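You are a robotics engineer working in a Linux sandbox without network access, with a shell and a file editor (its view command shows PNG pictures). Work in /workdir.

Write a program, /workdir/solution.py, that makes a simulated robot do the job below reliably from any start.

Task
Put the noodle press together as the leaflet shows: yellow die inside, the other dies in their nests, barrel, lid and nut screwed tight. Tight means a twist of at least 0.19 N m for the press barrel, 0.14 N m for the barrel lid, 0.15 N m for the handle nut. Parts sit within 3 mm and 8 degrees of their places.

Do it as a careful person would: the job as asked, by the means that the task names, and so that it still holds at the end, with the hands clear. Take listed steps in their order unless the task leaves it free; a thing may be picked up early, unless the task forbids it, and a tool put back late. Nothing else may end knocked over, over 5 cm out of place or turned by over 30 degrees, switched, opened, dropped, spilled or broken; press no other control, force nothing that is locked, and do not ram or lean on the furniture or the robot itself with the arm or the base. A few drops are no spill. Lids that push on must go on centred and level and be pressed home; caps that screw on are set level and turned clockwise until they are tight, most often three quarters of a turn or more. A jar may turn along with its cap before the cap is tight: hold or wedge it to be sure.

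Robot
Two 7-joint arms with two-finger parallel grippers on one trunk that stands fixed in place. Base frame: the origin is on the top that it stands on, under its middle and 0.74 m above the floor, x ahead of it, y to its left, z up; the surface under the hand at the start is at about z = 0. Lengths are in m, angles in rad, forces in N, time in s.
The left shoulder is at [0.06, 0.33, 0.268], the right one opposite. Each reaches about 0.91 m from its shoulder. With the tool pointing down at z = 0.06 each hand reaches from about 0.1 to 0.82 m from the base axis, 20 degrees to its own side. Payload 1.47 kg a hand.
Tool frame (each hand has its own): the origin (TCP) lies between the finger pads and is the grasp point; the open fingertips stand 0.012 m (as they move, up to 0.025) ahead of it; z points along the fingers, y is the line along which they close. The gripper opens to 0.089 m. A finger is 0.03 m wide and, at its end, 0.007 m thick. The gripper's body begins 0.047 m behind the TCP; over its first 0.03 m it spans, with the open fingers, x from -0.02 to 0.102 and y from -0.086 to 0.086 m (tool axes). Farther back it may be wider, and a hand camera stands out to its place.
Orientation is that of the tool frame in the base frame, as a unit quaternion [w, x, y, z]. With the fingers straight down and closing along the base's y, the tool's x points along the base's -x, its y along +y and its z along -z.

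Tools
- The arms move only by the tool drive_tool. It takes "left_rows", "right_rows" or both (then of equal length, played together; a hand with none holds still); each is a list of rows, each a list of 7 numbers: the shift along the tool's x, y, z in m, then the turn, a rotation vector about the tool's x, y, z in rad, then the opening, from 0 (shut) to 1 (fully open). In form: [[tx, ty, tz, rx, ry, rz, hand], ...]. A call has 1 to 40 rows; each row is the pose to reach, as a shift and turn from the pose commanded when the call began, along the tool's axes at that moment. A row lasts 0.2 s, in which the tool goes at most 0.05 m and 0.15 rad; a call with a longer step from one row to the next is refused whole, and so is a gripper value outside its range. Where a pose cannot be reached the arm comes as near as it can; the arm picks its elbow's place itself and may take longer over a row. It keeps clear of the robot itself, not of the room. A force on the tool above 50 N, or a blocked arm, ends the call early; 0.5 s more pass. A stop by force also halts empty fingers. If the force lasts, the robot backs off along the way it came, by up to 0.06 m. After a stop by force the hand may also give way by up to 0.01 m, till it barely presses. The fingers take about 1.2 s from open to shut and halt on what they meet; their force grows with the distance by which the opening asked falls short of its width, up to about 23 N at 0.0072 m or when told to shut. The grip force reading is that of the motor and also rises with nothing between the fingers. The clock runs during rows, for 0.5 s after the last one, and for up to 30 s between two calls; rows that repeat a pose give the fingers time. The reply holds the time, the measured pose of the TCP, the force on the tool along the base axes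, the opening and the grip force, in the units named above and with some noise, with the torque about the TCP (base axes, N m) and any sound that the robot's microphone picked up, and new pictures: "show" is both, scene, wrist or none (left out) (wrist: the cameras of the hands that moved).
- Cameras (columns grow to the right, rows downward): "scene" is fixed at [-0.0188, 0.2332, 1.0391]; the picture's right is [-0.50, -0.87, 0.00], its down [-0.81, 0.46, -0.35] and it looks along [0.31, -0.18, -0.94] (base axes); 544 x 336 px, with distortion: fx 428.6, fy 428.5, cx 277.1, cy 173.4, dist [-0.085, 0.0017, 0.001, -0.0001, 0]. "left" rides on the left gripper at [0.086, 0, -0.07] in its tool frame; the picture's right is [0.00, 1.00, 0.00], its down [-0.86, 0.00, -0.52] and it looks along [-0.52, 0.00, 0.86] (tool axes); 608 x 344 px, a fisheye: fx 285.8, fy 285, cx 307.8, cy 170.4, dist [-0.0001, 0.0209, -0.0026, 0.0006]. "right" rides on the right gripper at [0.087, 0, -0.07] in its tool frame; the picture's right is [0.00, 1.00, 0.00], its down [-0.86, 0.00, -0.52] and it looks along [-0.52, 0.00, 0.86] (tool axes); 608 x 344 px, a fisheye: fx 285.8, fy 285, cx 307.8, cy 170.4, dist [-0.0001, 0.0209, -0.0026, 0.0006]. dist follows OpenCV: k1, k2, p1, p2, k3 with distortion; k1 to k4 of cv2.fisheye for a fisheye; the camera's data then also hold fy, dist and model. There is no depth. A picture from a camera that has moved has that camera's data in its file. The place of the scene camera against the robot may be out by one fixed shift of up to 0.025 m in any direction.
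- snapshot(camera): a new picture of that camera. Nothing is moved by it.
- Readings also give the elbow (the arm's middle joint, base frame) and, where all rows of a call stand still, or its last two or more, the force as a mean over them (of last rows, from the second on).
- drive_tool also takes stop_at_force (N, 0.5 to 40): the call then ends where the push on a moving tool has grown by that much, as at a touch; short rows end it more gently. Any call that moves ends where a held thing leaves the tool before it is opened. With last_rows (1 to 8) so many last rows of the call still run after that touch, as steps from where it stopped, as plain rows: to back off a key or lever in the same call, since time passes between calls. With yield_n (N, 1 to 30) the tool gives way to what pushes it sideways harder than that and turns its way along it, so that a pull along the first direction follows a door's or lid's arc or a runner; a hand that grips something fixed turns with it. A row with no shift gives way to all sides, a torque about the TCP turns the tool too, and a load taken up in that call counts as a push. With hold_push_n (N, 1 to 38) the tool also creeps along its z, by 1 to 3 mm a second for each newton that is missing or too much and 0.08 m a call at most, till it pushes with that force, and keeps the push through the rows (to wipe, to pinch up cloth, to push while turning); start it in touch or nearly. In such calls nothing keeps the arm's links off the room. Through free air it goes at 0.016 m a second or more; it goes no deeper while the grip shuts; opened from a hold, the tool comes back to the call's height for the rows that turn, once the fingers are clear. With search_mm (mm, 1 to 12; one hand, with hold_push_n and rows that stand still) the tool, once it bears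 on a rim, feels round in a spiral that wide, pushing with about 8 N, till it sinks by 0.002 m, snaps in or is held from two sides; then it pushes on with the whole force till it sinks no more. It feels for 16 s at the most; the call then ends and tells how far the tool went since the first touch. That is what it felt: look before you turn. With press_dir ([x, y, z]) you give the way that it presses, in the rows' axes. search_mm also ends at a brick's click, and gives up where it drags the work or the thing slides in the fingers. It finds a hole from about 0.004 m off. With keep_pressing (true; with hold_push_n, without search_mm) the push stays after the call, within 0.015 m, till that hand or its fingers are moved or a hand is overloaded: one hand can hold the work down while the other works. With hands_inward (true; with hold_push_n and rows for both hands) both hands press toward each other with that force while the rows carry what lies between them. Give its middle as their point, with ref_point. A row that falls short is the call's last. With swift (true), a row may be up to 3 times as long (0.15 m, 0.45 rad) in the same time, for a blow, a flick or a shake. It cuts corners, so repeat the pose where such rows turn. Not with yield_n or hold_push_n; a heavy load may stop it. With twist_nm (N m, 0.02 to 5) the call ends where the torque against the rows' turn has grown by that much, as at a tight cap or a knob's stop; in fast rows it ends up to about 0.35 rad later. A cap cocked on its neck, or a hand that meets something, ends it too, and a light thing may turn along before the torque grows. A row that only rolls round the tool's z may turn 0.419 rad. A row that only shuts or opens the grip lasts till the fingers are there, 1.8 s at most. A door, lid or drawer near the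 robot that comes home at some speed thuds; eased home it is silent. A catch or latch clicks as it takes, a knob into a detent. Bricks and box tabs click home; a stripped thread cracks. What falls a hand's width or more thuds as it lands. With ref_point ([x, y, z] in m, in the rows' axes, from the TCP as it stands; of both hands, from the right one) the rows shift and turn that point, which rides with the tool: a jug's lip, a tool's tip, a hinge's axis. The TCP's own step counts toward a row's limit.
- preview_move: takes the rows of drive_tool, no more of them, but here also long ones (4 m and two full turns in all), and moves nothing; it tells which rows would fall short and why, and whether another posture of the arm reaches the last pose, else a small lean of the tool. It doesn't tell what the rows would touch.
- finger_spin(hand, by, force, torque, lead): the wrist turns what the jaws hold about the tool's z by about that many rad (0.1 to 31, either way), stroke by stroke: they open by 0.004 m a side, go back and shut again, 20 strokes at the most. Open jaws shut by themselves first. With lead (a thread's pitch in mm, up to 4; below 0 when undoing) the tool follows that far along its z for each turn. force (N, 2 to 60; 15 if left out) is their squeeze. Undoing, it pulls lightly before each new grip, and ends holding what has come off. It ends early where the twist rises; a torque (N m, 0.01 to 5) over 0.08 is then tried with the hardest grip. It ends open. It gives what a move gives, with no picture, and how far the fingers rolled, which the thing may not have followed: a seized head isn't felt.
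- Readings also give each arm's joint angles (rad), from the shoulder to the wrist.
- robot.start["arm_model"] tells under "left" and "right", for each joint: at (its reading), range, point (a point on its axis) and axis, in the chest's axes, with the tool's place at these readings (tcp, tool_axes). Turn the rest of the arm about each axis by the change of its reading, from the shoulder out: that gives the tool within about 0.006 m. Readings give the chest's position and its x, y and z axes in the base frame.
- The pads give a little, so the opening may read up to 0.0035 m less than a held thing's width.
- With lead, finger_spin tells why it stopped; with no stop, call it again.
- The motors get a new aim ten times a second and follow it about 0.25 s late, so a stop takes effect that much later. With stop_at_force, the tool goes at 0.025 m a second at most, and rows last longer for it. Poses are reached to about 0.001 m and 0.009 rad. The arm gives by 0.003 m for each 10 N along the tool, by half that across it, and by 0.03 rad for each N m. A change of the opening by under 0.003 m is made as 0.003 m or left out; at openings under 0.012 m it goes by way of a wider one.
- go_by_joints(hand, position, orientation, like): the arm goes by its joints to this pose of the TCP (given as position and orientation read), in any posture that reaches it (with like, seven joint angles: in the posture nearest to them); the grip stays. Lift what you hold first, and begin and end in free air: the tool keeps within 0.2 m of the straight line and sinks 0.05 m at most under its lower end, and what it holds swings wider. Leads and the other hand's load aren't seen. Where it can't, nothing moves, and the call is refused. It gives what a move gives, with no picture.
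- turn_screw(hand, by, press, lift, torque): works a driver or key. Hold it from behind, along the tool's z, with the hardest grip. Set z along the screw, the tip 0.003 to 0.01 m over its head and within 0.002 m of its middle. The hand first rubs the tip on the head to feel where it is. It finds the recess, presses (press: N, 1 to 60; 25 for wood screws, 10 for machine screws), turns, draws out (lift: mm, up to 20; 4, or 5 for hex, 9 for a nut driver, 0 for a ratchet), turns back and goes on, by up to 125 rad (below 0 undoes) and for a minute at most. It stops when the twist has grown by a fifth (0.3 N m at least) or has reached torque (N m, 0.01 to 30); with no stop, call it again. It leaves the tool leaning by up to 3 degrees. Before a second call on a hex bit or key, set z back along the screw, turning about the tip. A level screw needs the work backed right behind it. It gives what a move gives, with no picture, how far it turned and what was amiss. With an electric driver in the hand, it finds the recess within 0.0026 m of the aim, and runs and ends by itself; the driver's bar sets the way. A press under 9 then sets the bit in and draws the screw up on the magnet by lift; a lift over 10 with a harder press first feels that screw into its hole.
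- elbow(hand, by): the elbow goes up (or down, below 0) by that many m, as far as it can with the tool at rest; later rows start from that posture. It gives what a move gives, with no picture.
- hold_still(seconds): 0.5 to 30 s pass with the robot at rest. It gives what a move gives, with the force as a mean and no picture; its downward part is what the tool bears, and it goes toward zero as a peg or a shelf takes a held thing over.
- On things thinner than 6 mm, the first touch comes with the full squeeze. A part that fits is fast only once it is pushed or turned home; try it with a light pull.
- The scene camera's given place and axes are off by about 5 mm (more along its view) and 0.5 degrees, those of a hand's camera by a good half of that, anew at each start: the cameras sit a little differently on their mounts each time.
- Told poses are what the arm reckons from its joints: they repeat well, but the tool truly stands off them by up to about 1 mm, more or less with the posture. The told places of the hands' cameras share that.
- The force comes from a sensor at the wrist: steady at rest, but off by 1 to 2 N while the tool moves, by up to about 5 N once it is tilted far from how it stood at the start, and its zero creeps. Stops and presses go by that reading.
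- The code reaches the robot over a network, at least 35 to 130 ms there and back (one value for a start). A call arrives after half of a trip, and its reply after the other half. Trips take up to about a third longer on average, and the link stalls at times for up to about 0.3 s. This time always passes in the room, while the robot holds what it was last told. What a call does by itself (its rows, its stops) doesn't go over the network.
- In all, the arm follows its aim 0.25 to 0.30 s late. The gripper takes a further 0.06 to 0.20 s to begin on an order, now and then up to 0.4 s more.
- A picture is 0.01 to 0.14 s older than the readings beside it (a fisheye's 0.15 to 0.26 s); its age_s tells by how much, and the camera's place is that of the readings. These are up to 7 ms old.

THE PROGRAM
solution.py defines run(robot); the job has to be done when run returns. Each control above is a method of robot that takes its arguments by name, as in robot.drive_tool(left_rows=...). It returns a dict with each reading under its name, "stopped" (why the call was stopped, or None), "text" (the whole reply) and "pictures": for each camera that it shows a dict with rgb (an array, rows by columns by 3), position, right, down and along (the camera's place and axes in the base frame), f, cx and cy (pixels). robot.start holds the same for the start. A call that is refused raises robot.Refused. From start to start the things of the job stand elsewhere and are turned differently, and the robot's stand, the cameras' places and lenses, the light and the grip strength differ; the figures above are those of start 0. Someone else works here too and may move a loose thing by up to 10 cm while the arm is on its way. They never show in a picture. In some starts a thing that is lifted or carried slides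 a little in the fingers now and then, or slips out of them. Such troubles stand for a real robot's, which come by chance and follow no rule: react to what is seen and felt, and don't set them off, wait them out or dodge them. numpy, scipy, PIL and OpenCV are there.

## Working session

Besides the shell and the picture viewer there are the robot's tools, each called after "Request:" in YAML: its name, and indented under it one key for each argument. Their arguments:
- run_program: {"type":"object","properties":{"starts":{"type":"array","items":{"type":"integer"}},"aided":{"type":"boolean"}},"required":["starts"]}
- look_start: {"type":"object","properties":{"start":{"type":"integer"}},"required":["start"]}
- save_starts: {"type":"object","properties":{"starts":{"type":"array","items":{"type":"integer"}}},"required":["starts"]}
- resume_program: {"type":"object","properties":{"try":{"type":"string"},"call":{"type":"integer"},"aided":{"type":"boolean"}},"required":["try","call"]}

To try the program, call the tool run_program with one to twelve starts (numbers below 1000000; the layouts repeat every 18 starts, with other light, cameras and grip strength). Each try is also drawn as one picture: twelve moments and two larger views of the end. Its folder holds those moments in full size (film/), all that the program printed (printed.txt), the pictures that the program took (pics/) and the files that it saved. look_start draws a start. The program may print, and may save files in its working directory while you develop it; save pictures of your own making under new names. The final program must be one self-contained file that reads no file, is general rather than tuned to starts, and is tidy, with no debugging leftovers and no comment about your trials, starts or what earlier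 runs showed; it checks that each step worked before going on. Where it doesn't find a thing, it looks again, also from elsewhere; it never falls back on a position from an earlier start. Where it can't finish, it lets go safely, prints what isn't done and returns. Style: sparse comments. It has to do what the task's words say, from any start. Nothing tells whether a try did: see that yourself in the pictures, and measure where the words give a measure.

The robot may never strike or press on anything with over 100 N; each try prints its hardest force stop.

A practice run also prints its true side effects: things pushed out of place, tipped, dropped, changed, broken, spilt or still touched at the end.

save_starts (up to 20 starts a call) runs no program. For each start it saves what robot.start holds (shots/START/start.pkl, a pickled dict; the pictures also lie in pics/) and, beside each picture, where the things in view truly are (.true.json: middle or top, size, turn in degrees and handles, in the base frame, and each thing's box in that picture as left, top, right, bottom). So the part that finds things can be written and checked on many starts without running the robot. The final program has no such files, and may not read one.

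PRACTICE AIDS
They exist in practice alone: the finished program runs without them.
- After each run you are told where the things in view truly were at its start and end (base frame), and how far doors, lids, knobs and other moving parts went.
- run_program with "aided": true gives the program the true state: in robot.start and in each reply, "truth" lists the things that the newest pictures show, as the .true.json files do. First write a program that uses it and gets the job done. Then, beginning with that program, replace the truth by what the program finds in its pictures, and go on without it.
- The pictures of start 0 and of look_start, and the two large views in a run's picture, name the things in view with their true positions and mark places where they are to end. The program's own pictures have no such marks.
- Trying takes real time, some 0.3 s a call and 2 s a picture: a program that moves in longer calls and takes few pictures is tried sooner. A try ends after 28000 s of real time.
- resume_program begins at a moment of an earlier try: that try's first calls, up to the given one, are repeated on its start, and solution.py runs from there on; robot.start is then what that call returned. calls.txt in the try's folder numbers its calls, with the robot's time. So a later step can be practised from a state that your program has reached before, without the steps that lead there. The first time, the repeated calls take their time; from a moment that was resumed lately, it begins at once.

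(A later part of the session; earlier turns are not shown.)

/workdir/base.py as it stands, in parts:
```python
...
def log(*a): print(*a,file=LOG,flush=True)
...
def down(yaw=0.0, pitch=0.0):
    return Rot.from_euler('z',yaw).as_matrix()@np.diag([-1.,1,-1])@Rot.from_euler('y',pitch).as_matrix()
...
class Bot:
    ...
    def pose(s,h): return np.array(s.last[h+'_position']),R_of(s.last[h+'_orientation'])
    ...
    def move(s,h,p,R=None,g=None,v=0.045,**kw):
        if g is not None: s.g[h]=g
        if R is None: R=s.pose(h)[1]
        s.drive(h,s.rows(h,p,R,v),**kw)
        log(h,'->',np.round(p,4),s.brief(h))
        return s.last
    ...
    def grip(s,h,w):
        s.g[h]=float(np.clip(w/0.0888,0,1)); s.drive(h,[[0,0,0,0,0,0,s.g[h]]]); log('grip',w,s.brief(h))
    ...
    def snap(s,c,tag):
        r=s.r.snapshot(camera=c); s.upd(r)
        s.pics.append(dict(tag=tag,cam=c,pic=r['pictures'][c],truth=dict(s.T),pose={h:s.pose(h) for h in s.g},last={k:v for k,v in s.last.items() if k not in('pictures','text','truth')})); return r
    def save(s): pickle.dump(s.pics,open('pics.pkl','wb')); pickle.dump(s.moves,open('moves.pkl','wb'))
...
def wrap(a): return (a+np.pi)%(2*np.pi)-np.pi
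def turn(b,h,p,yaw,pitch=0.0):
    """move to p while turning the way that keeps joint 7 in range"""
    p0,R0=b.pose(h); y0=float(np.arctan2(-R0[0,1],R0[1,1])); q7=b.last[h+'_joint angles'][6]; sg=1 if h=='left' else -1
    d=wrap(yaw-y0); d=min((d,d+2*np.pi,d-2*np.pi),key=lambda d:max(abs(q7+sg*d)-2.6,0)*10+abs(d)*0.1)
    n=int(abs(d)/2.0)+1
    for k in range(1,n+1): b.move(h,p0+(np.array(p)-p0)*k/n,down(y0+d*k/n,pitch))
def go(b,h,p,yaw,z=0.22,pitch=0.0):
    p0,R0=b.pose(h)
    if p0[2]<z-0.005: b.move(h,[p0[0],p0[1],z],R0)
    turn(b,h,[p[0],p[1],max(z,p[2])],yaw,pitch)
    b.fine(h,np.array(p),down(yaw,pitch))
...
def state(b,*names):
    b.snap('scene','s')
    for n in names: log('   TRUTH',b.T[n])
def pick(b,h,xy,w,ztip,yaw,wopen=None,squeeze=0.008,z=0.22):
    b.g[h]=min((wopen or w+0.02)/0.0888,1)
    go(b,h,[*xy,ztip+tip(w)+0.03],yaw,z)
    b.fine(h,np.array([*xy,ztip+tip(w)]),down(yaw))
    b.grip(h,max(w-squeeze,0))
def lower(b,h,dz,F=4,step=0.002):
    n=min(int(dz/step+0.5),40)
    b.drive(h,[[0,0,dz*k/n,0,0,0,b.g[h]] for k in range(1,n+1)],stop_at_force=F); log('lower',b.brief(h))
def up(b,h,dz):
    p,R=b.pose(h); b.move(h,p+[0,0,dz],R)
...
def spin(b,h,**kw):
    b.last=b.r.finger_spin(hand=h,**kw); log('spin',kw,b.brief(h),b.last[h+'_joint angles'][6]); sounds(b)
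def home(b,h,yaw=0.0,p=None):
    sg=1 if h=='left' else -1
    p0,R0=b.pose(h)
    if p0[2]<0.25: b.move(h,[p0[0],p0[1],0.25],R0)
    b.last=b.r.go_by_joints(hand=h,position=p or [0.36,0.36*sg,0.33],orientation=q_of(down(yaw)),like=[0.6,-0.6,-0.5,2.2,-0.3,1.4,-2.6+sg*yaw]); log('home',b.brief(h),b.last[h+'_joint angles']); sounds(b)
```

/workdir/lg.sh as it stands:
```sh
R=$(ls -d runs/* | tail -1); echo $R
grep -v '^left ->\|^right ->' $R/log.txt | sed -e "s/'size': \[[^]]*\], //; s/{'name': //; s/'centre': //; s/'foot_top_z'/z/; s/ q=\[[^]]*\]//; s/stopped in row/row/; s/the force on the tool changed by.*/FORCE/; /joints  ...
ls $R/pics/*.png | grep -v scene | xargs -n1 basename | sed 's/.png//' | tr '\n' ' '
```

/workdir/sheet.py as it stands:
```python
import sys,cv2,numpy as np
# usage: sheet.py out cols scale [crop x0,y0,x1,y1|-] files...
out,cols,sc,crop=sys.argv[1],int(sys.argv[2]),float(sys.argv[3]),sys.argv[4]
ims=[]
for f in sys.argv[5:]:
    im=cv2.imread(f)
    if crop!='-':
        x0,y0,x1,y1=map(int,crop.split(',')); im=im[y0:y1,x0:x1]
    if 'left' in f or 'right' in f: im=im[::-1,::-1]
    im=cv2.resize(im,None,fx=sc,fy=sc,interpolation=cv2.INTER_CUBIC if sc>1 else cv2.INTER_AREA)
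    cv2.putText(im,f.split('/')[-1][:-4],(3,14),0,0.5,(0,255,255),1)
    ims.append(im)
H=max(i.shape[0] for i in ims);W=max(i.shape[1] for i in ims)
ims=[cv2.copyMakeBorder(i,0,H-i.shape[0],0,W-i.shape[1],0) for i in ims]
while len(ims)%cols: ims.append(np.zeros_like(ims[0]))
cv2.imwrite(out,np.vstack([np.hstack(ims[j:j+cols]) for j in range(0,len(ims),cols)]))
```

View /workdir/tmp/a.png

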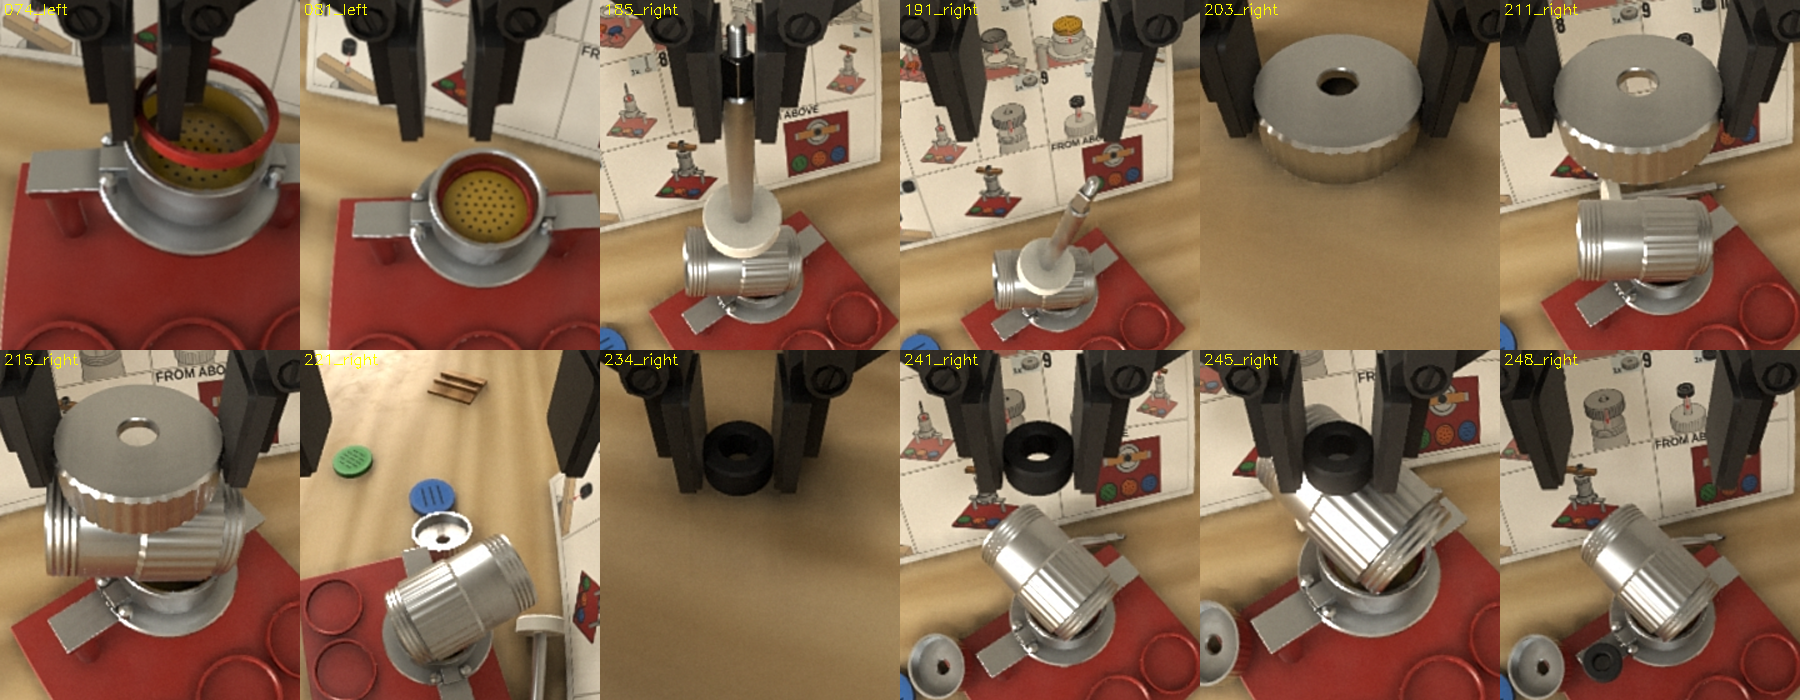

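```bash
cd /workdir
cat > kin0.py <<'EOF'
import numpy as np
from scipy.spatial.transform import Rotation as Rot
class Chain:
    def __init__(s,m,chest):
        s.q0=np.array(m['at']); s.lo,s.hi=np.array(m['range']).T
        s.pt=np.array(m['point'])+chest; s.ax=np.array(m['axis']); s.ax/=np.linalg.norm(s.ax,axis=1)[:,None]
        s.tcp=np.array(m['tcp'])+chest; s.R=Rot.from_matrix(np.array(m['tool_axes']).T).as_matrix()
    def fk(s,q):
        q=np.atleast_2d(q); n=len(q); R=np.tile(np.eye(3),(n,1,1)); t=np.zeros((n,3)); P=[];A=[]
        for i in range(7):
            P.append(R@s.pt[i]+t); A.append(R@s.ax[i])
            Ri=Rot.from_rotvec(np.outer(q[:,i]-s.q0[i],s.ax[i])).as_matrix()
            R=R@Ri; t=P[-1]-R@s.pt[i]
        return R@s.tcp+t,R@s.R,np.stack(P,1),np.stack(A,1)
    def jac(s,q):
        p,R,P,A=s.fk(q)
        return p,R,np.concatenate([np.cross(A,p[:,None]-P),A],2).transpose(0,2,1)
EOF
python3 - <<'EOF'
import pickle,sys
sys.path.insert(0,'/workdir')
from kin0 import *
np.set_printoptions(precision=2,suppress=True,linewidth=200)
st=pickle.load(open('/workdir/shots/13/start.pkl','rb'))
C={h:Chain(st['arm_model'][h],np.array([0,0,0.268])) for h in('left','right')}
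M=pickle.load(open('/workdir/runs/009_start13/moves.pkl','rb'))
for h,q0,rows,q1,stop in M:
    if len(rows)<3: continue
    c=C[h]; q=np.array([q0]); p0,R0,_=c.jac(q); p0=p0[0];R0=R0[0]
    if stop: continue
    for r in rows:
        pt=p0+R0@np.array(r[:3]); Rt=R0@Rot.from_rotvec(r[3:6]).as_matrix()
        for k in range(6):
            p,R,J=c.jac(q); e=np.r_[pt-p[0],Rot.from_matrix(Rt@R[0].T).as_rotvec()]
            q=q+0.5*np.linalg.pinv(J[0])@e
    p1=c.fk(np.array(q1))[0][0]
    if h=='right': print(h,np.array(q0),'->',np.array(q1),'pred-act',q[0]-q1,'miss %.0f'%(1000*np.linalg.norm(p1-pt)),np.round(pt,2))
EOF
```

```text
right [ 1.01 -0.18 -0.5   2.08 -0.09  1.23 -2.59] -> [ 0.79 -0.93 -0.78  2.3  -0.59  1.6  -2.9 ] pred-act [-0.15  0.1   0.06  0.01  0.09 -0.08 -0.11] miss 1 [ 0.35 -0.45  0.3 ]
right [ 0.79 -0.93 -0.77  2.3  -0.59  1.6  -2.9 ] -> [ 1.38 -0.14 -0.92  2.16 -0.13  1.07 -2.86] pred-act [ 0.05 -0.   -0.04 -0.01 -0.    0.01 -0.  ] miss 2 [ 0.46 -0.15  0.22]
right [ 1.38 -0.14 -0.92  2.16 -0.13  1.07 -2.86] -> [ 0.78  0.2  -0.35  2.33  0.13  0.62 -3.06] pred-act [ 0.5   0.08 -0.5  -0.01  0.23  0.03 -0.17] miss 2 [ 0.46 -0.15  0.06]
right [ 0.69  0.28 -0.26  2.34  0.14  0.54 -3.07] -> [ 0.69 -0.   -0.27  2.25  0.    0.9  -2.97] pred-act [ 0.03  0.   -0.03 -0.    0.   -0.    0.  ] miss 1 [ 0.46 -0.15  0.16]
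right [ 0.69 -0.   -0.27  2.25  0.    0.9  -2.97] -> [ 0.01 -0.61 -0.67  2.69 -0.43  0.99 -2.81] pred-act [ 0.    0.01  0.01 -0.01  0.01  0.01  0.01] miss 3 [ 0.3  -0.52  0.16]
right [ 0.01 -0.61 -0.67  2.69 -0.43  0.99 -2.81] -> [ 0.16 -0.21 -0.9   2.81 -0.37  0.5  -2.89] pred-act [-0.01 -0.01 -0.    0.01  0.   -0.01 -0.01] miss 2 [ 0.3  -0.52  0.04]
right [ 0.05 -0.5  -0.76  2.76 -0.47  0.82 -2.81] -> [ 1.81 -0.83 -2.28  1.68 -0.39  1.79 -2.76] pred-act [-1.86  1.6   1.53  0.01  0.72 -0.04 -0.7 ] miss 1 [ 0.36 -0.56  0.09]
right [ 1.64 -0.65 -2.2   1.99 -0.33  1.67 -2.79] -> [ 0.02 -0.66 -1.22  3.03 -2.45  0.32 -1.4 ] pred-act [ 1.8   1.27 -0.81  0.    4.89 -0.01 -3.6 ] miss 1 [ 0.3  -0.52  0.08]
right [-0.13 -0.68 -1.17  3.09 -2.5   0.29 -1.41] -> [-1.46 -0.87  0.24  2.75 -2.33 -0.8  -1.05] pred-act [-0.04 -0.01  0.01  0.01  0.03 -0.02 -0.04] miss 1 [ 0.28 -0.5   0.25]
right [ 0.78 -0.78 -0.58  2.27 -0.39  1.56 -2.8 ] -> [ 0.38 -0.77 -1.04  2.69 -0.77  1.06 -2.56] pred-act [ 0.01 -0.01 -0.01 -0.   -0.    0.    0.  ] miss 1 [ 0.3  -0.52  0.13]
right [ 0.49 -0.62 -1.27  2.75 -0.88  0.81 -2.52] -> [ 0.35 -0.87 -0.82  2.54 -0.62  1.34 -2.58] pred-act [ 0.01 -0.01 -0.01 -0.   -0.01  0.    0.01] miss 1 [ 0.3  -0.52  0.22]
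right [ 0.35 -0.87 -0.82  2.54 -0.62  1.34 -2.58] -> [ 0.12 -0.64 -0.11  2.62 -0.07  1.15 -0.56] pred-act [ 0.01  0.   -0.01 -0.   -0.    0.    0.  ] miss 1 [ 0.35 -0.33  0.22]
right [ 0.12 -0.64 -0.11  2.62 -0.07  1.15 -0.56] -> [-0.11 -0.33  0.56  2.35  0.2   1.08  1.59] pred-act [-0.    0.    0.01 -0.   -0.    0.    0.  ] miss 1 [ 0.4  -0.15  0.22]
right [-0.11 -0.33  0.56  2.35  0.2   1.08  1.59] -> [-1.51 -1.67  0.96  1.7   1.6   2.19  3.06] pred-act [ 1.56  1.98 -0.15  0.09 -1.84 -1.03  1.02] miss 7 [0.44 0.04 0.22]
right [-1.5  -1.68  0.97  1.7   1.6   2.18  3.06] -> [-1.45 -1.73  1.06  1.77  1.62  2.11  3.06] pred-act [-0.01 -0.03 -0.03  0.    0.03  0.03  0.  ] miss 1 [0.44 0.04 0.17]
right [ 0.78 -0.78 -0.58  2.27 -0.39  1.56 -2.8 ] -> [ 0.93  0.2  -0.92  1.97  0.18  1.06 -2.91] pred-act [ 0.02  0.   -0.02  0.    0.01 -0.   -0.01] miss 1 [ 0.56 -0.3   0.2 ]
right [ 0.86  0.35 -0.85  2.07  0.35  0.87 -3.04] -> [ 0.9   0.1  -0.88  1.72  0.09  1.35 -2.85] pred-act [ 0.06  0.01 -0.07 -0.    0.02  0.   -0.02] miss 1 [ 0.56 -0.3   0.31]
right [ 0.9   0.1  -0.88  1.72  0.09  1.35 -2.85] -> [ 1.29  0.29 -0.61  1.5   0.17  1.41 -2.17] pred-act [-0.03 -0.01  0.05  0.01 -0.02 -0.    0.01] miss 1 [0.45 0.06 0.31]
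right [ 1.27  0.3  -0.61  1.38  0.17  1.51 -2.17] -> [ 1.38 -0.9  -0.35  2.55 -0.28  1.46 -2.25] pred-act [-0.01  0.01  0.   -0.    0.01 -0.01 -0.01] miss 1 [ 0.22 -0.14  0.28]
right [ 1.38 -0.9  -0.35  2.55 -0.28  1.46 -2.25] -> [ 1.36 -0.49 -0.63  3.   -0.49  0.62 -2.24] pred-act [-0.01  0.    0.    0.   -0.01 -0.01  0.01] miss 2 [ 0.22 -0.14  0.06]
right [ 1.39 -0.32 -0.69  3.01 -0.49  0.42 -2.27] -> [ 1.4  -0.89 -0.37  2.54 -0.28  1.46 -2.26] pred-act [-0.01 -0.01  0.    0.01 -0.   -0.   -0.  ] miss 1 [ 0.22 -0.14  0.28]
right [ 1.4  -0.89 -0.37  2.54 -0.28  1.46 -2.26] -> [ 1.37  0.3  -0.69  1.59  0.19  1.32 -2.19] pred-act [-0.02 -0.    0.02 -0.   -0.    0.    0.  ] miss 1 [0.45 0.06 0.28]
right [ 1.36  0.3  -0.67  1.64  0.19  1.27 -2.19] -> [ 1.33  0.36 -0.62  1.8   0.23  1.06 -2.22] pred-act [ 0.03  0.01 -0.03 -0.    0.01  0.01 -0.01] miss 1 [0.45 0.06 0.18]
right [ 0.78 -0.78 -0.58  2.27 -0.39  1.56 -2.8 ] -> [ 1.11 -0.47 -0.1   2.34 -0.04  1.28 -2.4 ] pred-act [ 0.   -0.01 -0.01  0.   -0.    0.   -0.  ] miss 2 [ 0.25 -0.05  0.28]
right [ 1.11 -0.47 -0.1   2.34 -0.04  1.28 -2.4 ] -> [ 1.1  -0.08 -0.12  2.71 -0.02  0.53 -2.43] pred-act [ 0.02 -0.01 -0.01  0.01 -0.   -0.01  0.  ] miss 2 [ 0.24 -0.05  0.06]
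right [ 1.1   0.02 -0.11  2.73  0.01  0.39 -2.45] -> [ 1.11 -0.48 -0.1   2.35 -0.05  1.27 -2.4 ] pred-act [-0.02 -0.    0.01  0.    0.01 -0.   -0.01] miss 2 [ 0.25 -0.05  0.28]
right [ 1.11 -0.48 -0.1   2.35 -0.05  1.27 -2.4 ] -> [ 0.95  0.26 -0.19  1.57  0.04  1.32 -2.09] pred-act [ 0.02 -0.01 -0.03  0.02  0.01 -0.01 -0.01] miss 2 [0.45 0.06 0.28]
right [ 0.95  0.25 -0.18  1.64  0.04  1.25 -2.09] -> [ 0.98  0.31 -0.22  1.8   0.07  1.04 -2.11] pred-act [-0.04 -0.    0.04  0.   -0.01 -0.    0.01] miss 0 [0.45 0.06 0.18]
```

```bash
cd /workdir
python3 - <<'EOF'
s=open('/workdir/base.py').read()
s=s.replace("d=wrap(yaw-y0); d=min(","az=lambda p:np.arctan2(p[1]-0.33*sg,p[0]-0.06); q7-=sg*wrap(az(p)-az(p0))\n    d=wrap(yaw-y0); d=min(").replace("-2.6,0)*10","-2.9,0)*10")
open('/workdir/base.py','w').write(s)
EOF
cat base.py exp.py > solution.py
```

```text
(no output)
```

Request:
run_program:
  starts: [13]
  aided: true

```text
start 13: the program ran to its end; ended at 412 s after 211 calls; force stops 0; side effects: none; picture: runs/010_start13/film.png
truly, at the start (base frame, m): press stand middle [0.41, 0.03, 0.04], turned -71.0 degrees; thin noodle die middle [0.243, 0.147, 0.005], turned 163.0 degrees; flat noodle die middle [0.322, 0.266, 0.005], turned 147.0 degrees; thick noodle die middle [0.236, 0.349, 0.005], turned 43.0 degrees; wide noodle die middle [0.426, 0.21, 0.005], turned 107.0 degrees; die holder middle [0.257, 0.552, 0.015], turned 130.0 degrees; barrel gasket middle [0.448, 0.438, 0.017], turned -113.0 degrees; press plunger middle [0.559, -0.301, 0.066], turned 123.0 degrees; buffer ring middle [0.245, -0.046, 0.006], turned 55.0 degrees; press handle middle [0.437, -0.397, 0.008], turned -97.0 degrees; press barrel middle [0.464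, -0.149, 0.028], turned 14.0 degrees; barrel lid middle [0.221, -0.142, 0.009], turned -41.0 degrees; handle nut middle [0.244, -0.234, 0.009], turned -81.0 degrees; leaflet middle [0.658, 0.039, 0.133], turned -91.0 degrees; wooden rest middle [0.448, 0.438, 0.007], turned -113.0 degrees
truly, at the end (base frame, m): press stand middle [0.41, 0.03, 0.04], turned -71.0 degrees; thin noodle die middle [0.444, 0.043, 0.077], turned 161.0 degrees; flat noodle die middle [0.322, 0.266, 0.005], turned 147.0 degrees; thick noodle die middle [0.236, 0.349, 0.005], turned 43.0 degrees; wide noodle die middle [0.426, 0.21, 0.005], turned 107.0 degrees; die holder middle [0.445, 0.043, 0.079], turned 107.0 degrees; barrel gasket middle [0.444, 0.044, 0.083], turned 105.0 degrees; press plunger middle [0.445, 0.043, 0.147], turned 120.0 degrees; buffer ring middle [0.445, 0.043, 0.177], turned 25.0 degrees; press handle middle [0.437, -0.397, 0.008], turned -97.0 degrees; press barrel middle [0.445, 0.043, 0.126], turned -47.0 degrees; barrel lid middle [0.445, 0.043, 0.162], turned 170.0 degrees; handle nut middle [0.244, -0.234, 0.009], turned -81.0 degrees; leaflet middle [0.658, 0.039, 0.133], turned -91.0 degrees; wooden rest middle [0.448, 0.438, 0.007], turned -113.0 degrees
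```

```bash
cd /workdir; bash lg.sh | tail -n +22 | grep -v '^grip 0.0[48]'; R=$(ls -d runs/* | tail -1); tail -3 $R/calls.txt; python3 sheet.py tmp/a.png 5 1.4 184,40,424,320 $(ls $R/pics/*right.png | tail -10)
```

```text
lower t=117.2 p=[0.3003, -0.5205, 0.0344] F=[-0.4, 0.2, 0.7] T=[-0.07, 0.01, 0.01] w=0.0548 gf=27.5 stop=row 8 (right hand): FORCE
   TRUTH 'press barrel', [0.302, -0.521, 0.04], 'yaw': 151.0, 'tilt': 0, z: [0.0, 0.08]}
home t=144.1 p=[0.3605, -0.3597, 0.3298] F=[-0.1, 0.4, -0.2] T=[-0.08, -0.01, 0.01] w=0.08 gf=0.0 stop=None [0.777, -0.778, -0.579, 2.269, -0.394, 1.564, -2.8]
lower t=174.2 p=[0.4449, 0.042, 0.1642] F=[-0.3, 0.0, 0.3] T=[-0.07, -0.05, -0.01] w=0.0512 gf=27.8 stop=row 11 (right hand): FORCE
   TRUTH 'press barrel', [0.444, 0.043, 0.134], 'yaw': -172.0, 'tilt': 0, z: [0.094, 0.174]}
   TRUTH 'barrel gasket', [0.444, 0.044, 0.084], 'yaw': 107.0, 'tilt': 0, z: [0.081, 0.086]}
spin {'by': 25.0, 'force': 20, 'torque': 0.25, 'lead': 3} t=236.4 p=[0.4448, 0.0424, 0.1569] F=[-0.2, -0.1, -0.3] T=[0.01, -0.03, 0.01] w=0.0648 gf=0.1 stop=the twist at the wrist rose to the torque asked for 0.871
   TXT fingers rolled: 16.633
   TXT strokes: 7
   TXT stopped: the twist at the wrist rose to the torque asked for
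   TRUTH 'press barrel', [0.445, 0.043, 0.126], 'yaw': -44.0, 'tilt': 0, z: [0.086, 0.166]}
   TRUTH 'press stand', [0.41, 0.03, 0.04], 'yaw': -71.0, 'tilt': 0, z: [0.0, 0.079]}
   TRUTH 'die holder', [0.445, 0.043, 0.079], 'yaw': 110.0, 'tilt': 0, z: [0.064, 0.094]}
   TRUTH 'barrel gasket', [0.445, 0.044, 0.083], 'yaw': 108.0, 'tilt': 0, z: [0.081, 0.086]}
home t=244.7 p=[0.3602, -0.3599, 0.3307] F=[-0.4, 0.2, -0.5] T=[-0.05, -0.07, 0.01] w=0.0796 gf=0.1 stop=None [0.782, -0.78, -0.585, 2.264, -0.393, 1.569, -2.801]
===== press plunger
grip 0.002 t=255.6 p=[0.5594, -0.3014, 0.1198] F=[0.1, 0.1, -0.4] T=[-0.02, -0.01, 0.01] w=0.012 gf=26.2 stop=None
lower t=270.0 p=[0.4445, 0.0426, 0.2397] F=[-0.3, 0.2, -1.8] T=[-0.04, -0.04, 0.01] w=0.012 gf=26.0 stop=None
lower t=275.1 p=[0.4449, 0.043, 0.2007] F=[-0.6, 0.2, -0.3] T=[-0.04, -0.12, 0.0] w=0.0116 gf=25.5 stop=row 22 (right hand): FORCE
   TRUTH 'press plunger', [0.444, 0.043, 0.147], 'yaw': 123.0, 'tilt': 0, z: [0.081, 0.213]}
CALLMARK 277.6
===== barrel lid
grip 0.051 t=289.8 p=[0.2215, -0.1412, 0.0288] F=[0.1, 0.2, -0.3] T=[-0.05, -0.03, 0.01] w=0.058 gf=27.2 stop=None
lower t=305.6 p=[0.4448, 0.043, 0.193] F=[-0.6, -1.0, -0.2] T=[-0.07, 0.01, 0.0] w=0.058 gf=27.5 stop=row 36 (right hand): FORCE
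   TRUTH 'barrel lid', [0.444, 0.044, 0.173], 'yaw': -75.0, 'tilt': 0, z: [0.164, 0.182]}
   TRUTH 'press plunger', [0.444, 0.043, 0.147], 'yaw': 123.0, 'tilt': 0, z: [0.081, 0.213]}
spin {'by': 25.0, 'force': 20, 'torque': 0.2, 'lead': 3} t=373.3 p=[0.445, 0.0424, 0.1826] F=[-0.2, 0.2, -0.7] T=[-0.05, -0.04, 0.01] w=0.0724 gf=0.2 stop=None 3.063
   TXT fingers rolled: 21.118
   TXT strokes: 7
   TRUTH 'barrel lid', [0.445, 0.043, 0.162], 'yaw': 170.0, 'tilt': 0, z: [0.153, 0.171]}
   TRUTH 'press stand', [0.41, 0.03, 0.04], 'yaw': -71.0, 'tilt': 0, z: [0.0, 0.079]}
   TRUTH 'press barrel', [0.445, 0.043, 0.126], 'yaw': -47.0, 'tilt': 0, z: [0.086, 0.166]}
   TRUTH 'press plunger', [0.445, 0.044, 0.147], 'yaw': 120.0, 'tilt': 0, z: [0.081, 0.213]}
home t=383.1 p=[0.3601, -0.3604, 0.3304] F=[0.0, 0.4, -0.7] T=[-0.07, 0.0, 0.01] w=0.0804 gf=0.0 stop=None [0.78, -0.782, -0.583, 2.267, -0.396, 1.566, -2.8]
===== buffer ring
grip 0.02 t=395.6 p=[0.2454, -0.0467, 0.0274] F=[-0.1, 0.0, -0.3] T=[-0.02, 0.0, 0.02] w=0.0252 gf=16.2 stop=None
lower t=409.3 p=[0.4454, 0.0431, 0.212] F=[0.0, 0.2, -0.4] T=[-0.04, 0.04, 0.01] w=0.0276 gf=27.7 stop=row 27 (right hand): FORCE
   TRUTH 'buffer ring', [0.445, 0.043, 0.191], 'yaw': 21.0, 'tilt': 0, z: [0.185, 0.197]}
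   TRUTH 'press plunger', [0.445, 0.043, 0.147], 'yaw': 120.0, 'tilt': 0, z: [0.081, 0.214]}
grip 0.05 t=410.8 p=[0.4454, 0.0431, 0.2117] F=[0.1, 0.2, -0.5] T=[-0.05, 0.03, 0.02] w=0.0496 gf=0.1 stop=None
   TRUTH 'buffer ring', [0.445, 0.043, 0.177], 'yaw': 25.0, 'tilt': 0, z: [0.171, 0.183]}
   TRUTH 'press plunger', [0.445, 0.043, 0.147], 'yaw': 120.0, 'tilt': 0, z: [0.081, 0.213]}
CALLMARK 411.9
000_left 000_right 062_left 072_left 079_left 157_right 171_right 179_right 185_right 197_right 205_right 208_right 214_right 227_right 234_right 237_right 240_right 
209 411.9 s drive_tool
210 412.0 s snapshot
211 412.1 s snapshot
```

View /workdir/tmp/a.png

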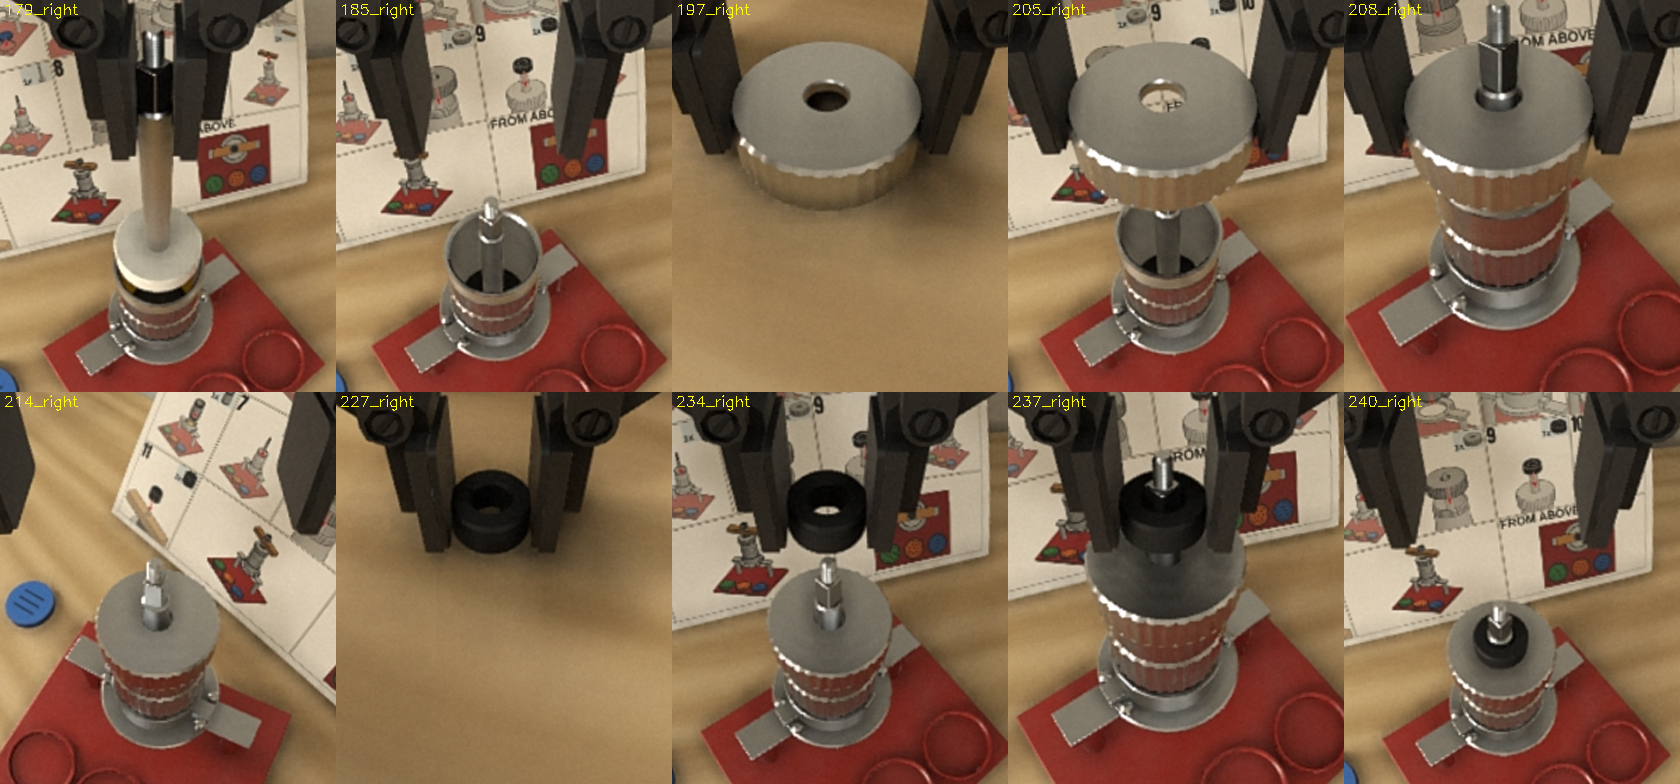

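```bash
cd /workdir
cat > exp.py <<'EOF'
def run(robot):
    b=Bot(robot) if 'left_position' in robot.start else None
    if b is None:
        r=robot.hold_still(seconds=0.5); r['truth']=robot.start['truth']; robot.start=r; b=Bot(robot)
    L='left'; Rr='right'; b.g[Rr]=0.6; state(b)
    C=np.array([0.445,0.043]); a=np.radians(-71)
    n='barrel lid'
    pick(b,Rr,C,0.059,0.16,-0.3,z=0.26)
    spin(b,Rr,by=6.0,force=20,torque=0.2,lead=3); state(b,n,'press stand','press barrel','die holder')
    b.grip(Rr,0.08); up(b,Rr,0.08); home(b,Rr)
    n='press handle'; log('=====',n)
    pick(b,Rr,[0.437,-0.397],0.024,0.003,np.radians(-97),z=0.28); b.snap(Rr,'held')
    y=np.radians(120-180)
    go(b,Rr,[*C,0.25],y,0.28); b.snap(Rr,'hover')
    lower(b,Rr,0.05,F=4); state(b,n,'press plunger'); b.snap(Rr,'on')
    b.move(Rr,b.pose(Rr)[0],down(a)); state(b,n,'press plunger')
    b.grip(Rr,0.04); up(b,Rr,0.06); b.snap(Rr,'after'); state(b,n,'press plunger')
    n='handle nut'; log('=====',n)
    pick(b,Rr,[0.244,-0.234],0.026,0.004,0.3,z=0.28); b.snap(Rr,'held')
    go(b,Rr,[*C,0.27],-0.3,0.28); b.snap(Rr,'hover')
    lower(b,Rr,0.05,F=4); state(b,n,'press plunger'); b.snap(Rr,'on')
    log('CALLMARK',b.last['t'])
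    for i in range(5):
        spin(b,Rr,by=12.0,force=20,torque=0.2,lead=1.25); state(b,n,'press handle','press plunger')
        if b.last['stopped']: break
    b.grip(Rr,0.05); up(b,Rr,0.06); b.snap(Rr,'after')
    b.save()
EOF
cat base.py exp.py > solution.py
```

```text
(no output)
```

Request:
resume_program:
  try: "010_start13"
  call: 211
  aided: true

```text
start 13: the program ran to its end; ended at 743 s after 78 calls; force stops 0; side effects: none; picture: runs/011_start13/film.png
truly, at the start (base frame, m): press stand middle [0.41, 0.03, 0.04], turned -71.0 degrees; thin noodle die middle [0.243, 0.147, 0.005], turned 163.0 degrees; flat noodle die middle [0.322, 0.266, 0.005], turned 147.0 degrees; thick noodle die middle [0.236, 0.349, 0.005], turned 43.0 degrees; wide noodle die middle [0.426, 0.21, 0.005], turned 107.0 degrees; die holder middle [0.257, 0.552, 0.015], turned 130.0 degrees; barrel gasket middle [0.448, 0.438, 0.017], turned -113.0 degrees; press plunger middle [0.559, -0.301, 0.066], turned 123.0 degrees; buffer ring middle [0.245, -0.046, 0.006], turned 55.0 degrees; press handle middle [0.437, -0.397, 0.008], turned -97.0 degrees; press barrel middle [0.464, -0.149, 0.028], turned 14.0 degrees; barrel lid middle [0.221, -0.142, 0.009], turned -41.0 degrees; handle nut middle [0.244, -0.234, 0.009], turned -81.0 degrees; leaflet middle [0.658, 0.039, 0.133], turned -91.0 degrees; wooden rest middle [0.448, 0.438, 0.007], turned -113.0 degrees
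truly, at the end (base frame, m): press stand middle [0.41, 0.03, 0.04], turned -71.0 degrees; thin noodle die middle [0.444, 0.043, 0.077], turned 164.0 degrees; flat noodle die middle [0.322, 0.266, 0.005], turned 147.0 degrees; thick noodle die middle [0.236, 0.349, 0.005], turned 43.0 degrees; wide noodle die middle [0.426, 0.21, 0.005], turned 107.0 degrees; die holder middle [0.444, 0.042, 0.079], turned 108.0 degrees; barrel gasket middle [0.444, 0.042, 0.084], turned 103.0 degrees; press plunger middle [0.444, 0.042, 0.147], turned -96.0 degrees; buffer ring middle [0.444, 0.042, 0.177], turned 8.0 degrees; press handle middle [0.444, 0.042, 0.195], turned 90.0 degrees; press barrel middle [0.444, 0.042, 0.126], turned 8.0 degrees; barrel lid middle [0.444, 0.042, 0.162], turned 154.0 degrees; handle nut middle [0.444, 0.042, 0.216], turned 43.0 degrees; leaflet middle [0.658, 0.039, 0.133], turned -91.0 degrees; wooden rest middle [0.448, 0.438, 0.007], turned -113.0 degrees
```

```bash
cd /workdir; bash lg.sh | grep -v '^grip 0.0[48]'; R=$(ls -d runs/* | tail -1); grep spin $R/calls.txt; python3 sheet.py tmp/a.png 4 1.4 184,40,424,320 $(ls $R/pics/*right.png | tail -8)
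```

```text
runs/011_start13
grip 0.051 t=423.2 p=[0.4442, 0.0425, 0.1811] F=[0.0, 0.1, -0.1] T=[-0.03, 0.02, 0.01] w=0.0584 gf=27.0 stop=None
spin {'by': 6.0, 'force': 20, 'torque': 0.2, 'lead': 3} t=436.0 p=[0.4443, 0.0426, 0.1811] F=[-0.1, 0.4, -0.5] T=[-0.07, 0.0, 0.01] w=0.0736 gf=0.0 stop=the twist at the wrist rose to the torque asked for -1.833
   TXT fingers rolled: 0.017
   TXT strokes: 2
   TXT stopped: the twist at the wrist rose to the torque asked for
   TRUTH 'barrel lid', [0.445, 0.043, 0.162], 'yaw': 157.0, 'tilt': 0, z: [0.153, 0.171]}
   TRUTH 'press stand', [0.41, 0.03, 0.04], 'yaw': -71.0, 'tilt': 0, z: [0.0, 0.079]}
   TRUTH 'press barrel', [0.445, 0.043, 0.126], 'yaw': 11.0, 'tilt': 0, z: [0.086, 0.166]}
   TRUTH 'die holder', [0.445, 0.043, 0.079], 'yaw': 111.0, 'tilt': 0, z: [0.064, 0.094]}
home t=440.2 p=[0.3604, -0.3601, 0.3294] F=[-0.3, 0.5, -0.4] T=[-0.09, -0.03, 0.0] w=0.0804 gf=0.1 stop=None [0.771, -0.78, -0.578, 2.272, -0.394, 1.56, -2.801]
===== press handle
grip 0.016 t=453.8 p=[0.4366, -0.3971, 0.0279] F=[-0.2, 0.3, -0.3] T=[-0.06, -0.03, 0.01] w=0.024 gf=27.6 stop=None
lower t=468.5 p=[0.4448, 0.0434, 0.2148] F=[-0.4, 0.1, 0.2] T=[-0.05, -0.05, 0.01] w=0.024 gf=27.4 stop=row 21 (right hand): FORCE
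   TRUTH 'press handle', [0.445, 0.043, 0.195], 'yaw': -60.0, 'tilt': 0, z: [0.187, 0.203]}
   TRUTH 'press plunger', [0.445, 0.043, 0.147], 'yaw': 122.0, 'tilt': 0, z: [0.081, 0.214]}
   TRUTH 'press handle', [0.445, 0.042, 0.195], 'yaw': -71.0, 'tilt': 0, z: [0.187, 0.203]}
   TRUTH 'press plunger', [0.445, 0.042, 0.147], 'yaw': 115.0, 'tilt': 0, z: [0.081, 0.214]}
   TRUTH 'press handle', [0.444, 0.042, 0.195], 'yaw': -71.0, 'tilt': 0, z: [0.187, 0.203]}
   TRUTH 'press plunger', [0.444, 0.042, 0.147], 'yaw': 115.0, 'tilt': 0, z: [0.081, 0.214]}
===== handle nut
grip 0.018 t=486.9 p=[0.244, -0.2344, 0.0294] F=[-0.2, 0.1, -0.5] T=[-0.04, -0.03, 0.0] w=0.0256 gf=27.1 stop=None
lower t=500.7 p=[0.445, 0.0427, 0.2382] F=[0.2, 0.2, 0.4] T=[-0.1, -0.03, 0.02] w=0.0256 gf=27.1 stop=row 19 (right hand): FORCE
   TRUTH 'handle nut', [0.444, 0.043, 0.217], 'yaw': -116.0, 'tilt': 0, z: [0.209, 0.226]}
   TRUTH 'press plunger', [0.444, 0.043, 0.147], 'yaw': 115.0, 'tilt': 0, z: [0.081, 0.214]}
CALLMARK 500.7
spin {'by': 12.0, 'force': 20, 'torque': 0.2, 'lead': 1.25} t=543.9 p=[0.4442, 0.0429, 0.2374] F=[-0.3, 0.3, -0.8] T=[-0.06, -0.04, 0.01] w=0.0388 gf=0.0 stop=None 0.414
   TXT fingers rolled: 12.008
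   TXT strokes: 5
   TRUTH 'handle nut', [0.444, 0.043, 0.217], 'yaw': -84.0, 'tilt': 0, z: [0.209, 0.226]}
   TRUTH 'press handle', [0.444, 0.043, 0.195], 'yaw': 60.0, 'tilt': 0, z: [0.187, 0.203]}
   TRUTH 'press plunger', [0.444, 0.043, 0.147], 'yaw': -125.0, 'tilt': 0, z: [0.081, 0.214]}
spin {'by': 12.0, 'force': 20, 'torque': 0.2, 'lead': 1.25} t=587.5 p=[0.4461, 0.0434, 0.2365] F=[-0.5, 0.3, -0.5] T=[-0.06, -0.07, 0.0] w=0.0388 gf=0.1 stop=None 3.0
   TXT fingers rolled: 12.008
   TXT strokes: 5
   TRUTH 'handle nut', [0.444, 0.043, 0.217], 'yaw': -52.0, 'tilt': 0, z: [0.209, 0.226]}
   TRUTH 'press handle', [0.444, 0.043, 0.195], 'yaw': 148.0, 'tilt': 0, z: [0.187, 0.203]}
   TRUTH 'press plunger', [0.444, 0.043, 0.147], 'yaw': -37.0, 'tilt': 0, z: [0.081, 0.214]}
spin {'by': 12.0, 'force': 20, 'torque': 0.2, 'lead': 1.25} t=638.6 p=[0.4451, 0.0431, 0.2364] F=[-0.7, 0.4, -0.3] T=[-0.06, -0.1, 0.01] w=0.0388 gf=0.0 stop=None 2.517
   TXT fingers rolled: 12.008
   TXT strokes: 5
   TRUTH 'handle nut', [0.445, 0.044, 0.217], 'yaw': -20.0, 'tilt': 0, z: [0.208, 0.225]}
   TRUTH 'press handle', [0.445, 0.044, 0.195], 'yaw': -118.0, 'tilt': 0, z: [0.187, 0.203]}
   TRUTH 'press plunger', [0.445, 0.044, 0.147], 'yaw': 56.0, 'tilt': 0, z: [0.081, 0.214]}
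spin {'by': 12.0, 'force': 20, 'torque': 0.2, 'lead': 1.25} t=689.4 p=[0.4443, 0.0418, 0.2367] F=[-0.5, 0.6, -0.3] T=[-0.1, -0.07, 0.0] w=0.0384 gf=0.0 stop=None 1.977
   TXT fingers rolled: 12.008
   TXT strokes: 5
   TRUTH 'handle nut', [0.444, 0.043, 0.217], 'yaw': 12.0, 'tilt': 0, z: [0.208, 0.225]}
   TRUTH 'press handle', [0.444, 0.043, 0.195], 'yaw': 18.0, 'tilt': 0, z: [0.187, 0.203]}
   TRUTH 'press plunger', [0.444, 0.043, 0.147], 'yaw': -168.0, 'tilt': 0, z: [0.081, 0.214]}
spin {'by': 12.0, 'force': 20, 'torque': 0.2, 'lead': 1.25} t=740.7 p=[0.4452, 0.042, 0.2362] F=[-1.0, 0.4, -0.4] T=[-0.07, -0.14, -0.01] w=0.0384 gf=0.1 stop=None 1.415
   TXT fingers rolled: 12.008
   TXT strokes: 5
   TRUTH 'handle nut', [0.444, 0.042, 0.216], 'yaw': 43.0, 'tilt': 0, z: [0.208, 0.225]}
   TRUTH 'press handle', [0.444, 0.042, 0.195], 'yaw': 90.0, 'tilt': 0, z: [0.187, 0.203]}
   TRUTH 'press plunger', [0.444, 0.042, 0.147], 'yaw': -96.0, 'tilt': 0, z: [0.081, 0.214]}
grip 0.05 t=742.1 p=[0.4452, 0.042, 0.2362] F=[-0.6, 0.5, -0.6] T=[-0.09, -0.1, -0.01] w=0.0504 gf=0.0 stop=None
274_right 282_right 285_right 290_right 303_right 310_right 314_right 332_right 
129 232.7 s finger_spin
181 370.6 s finger_spin
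223 436.0 s finger_spin
277 543.9 s finger_spin
279 587.5 s finger_spin
281 638.6 s finger_spin
283 689.4 s finger_spin
285 740.7 s finger_spin
```

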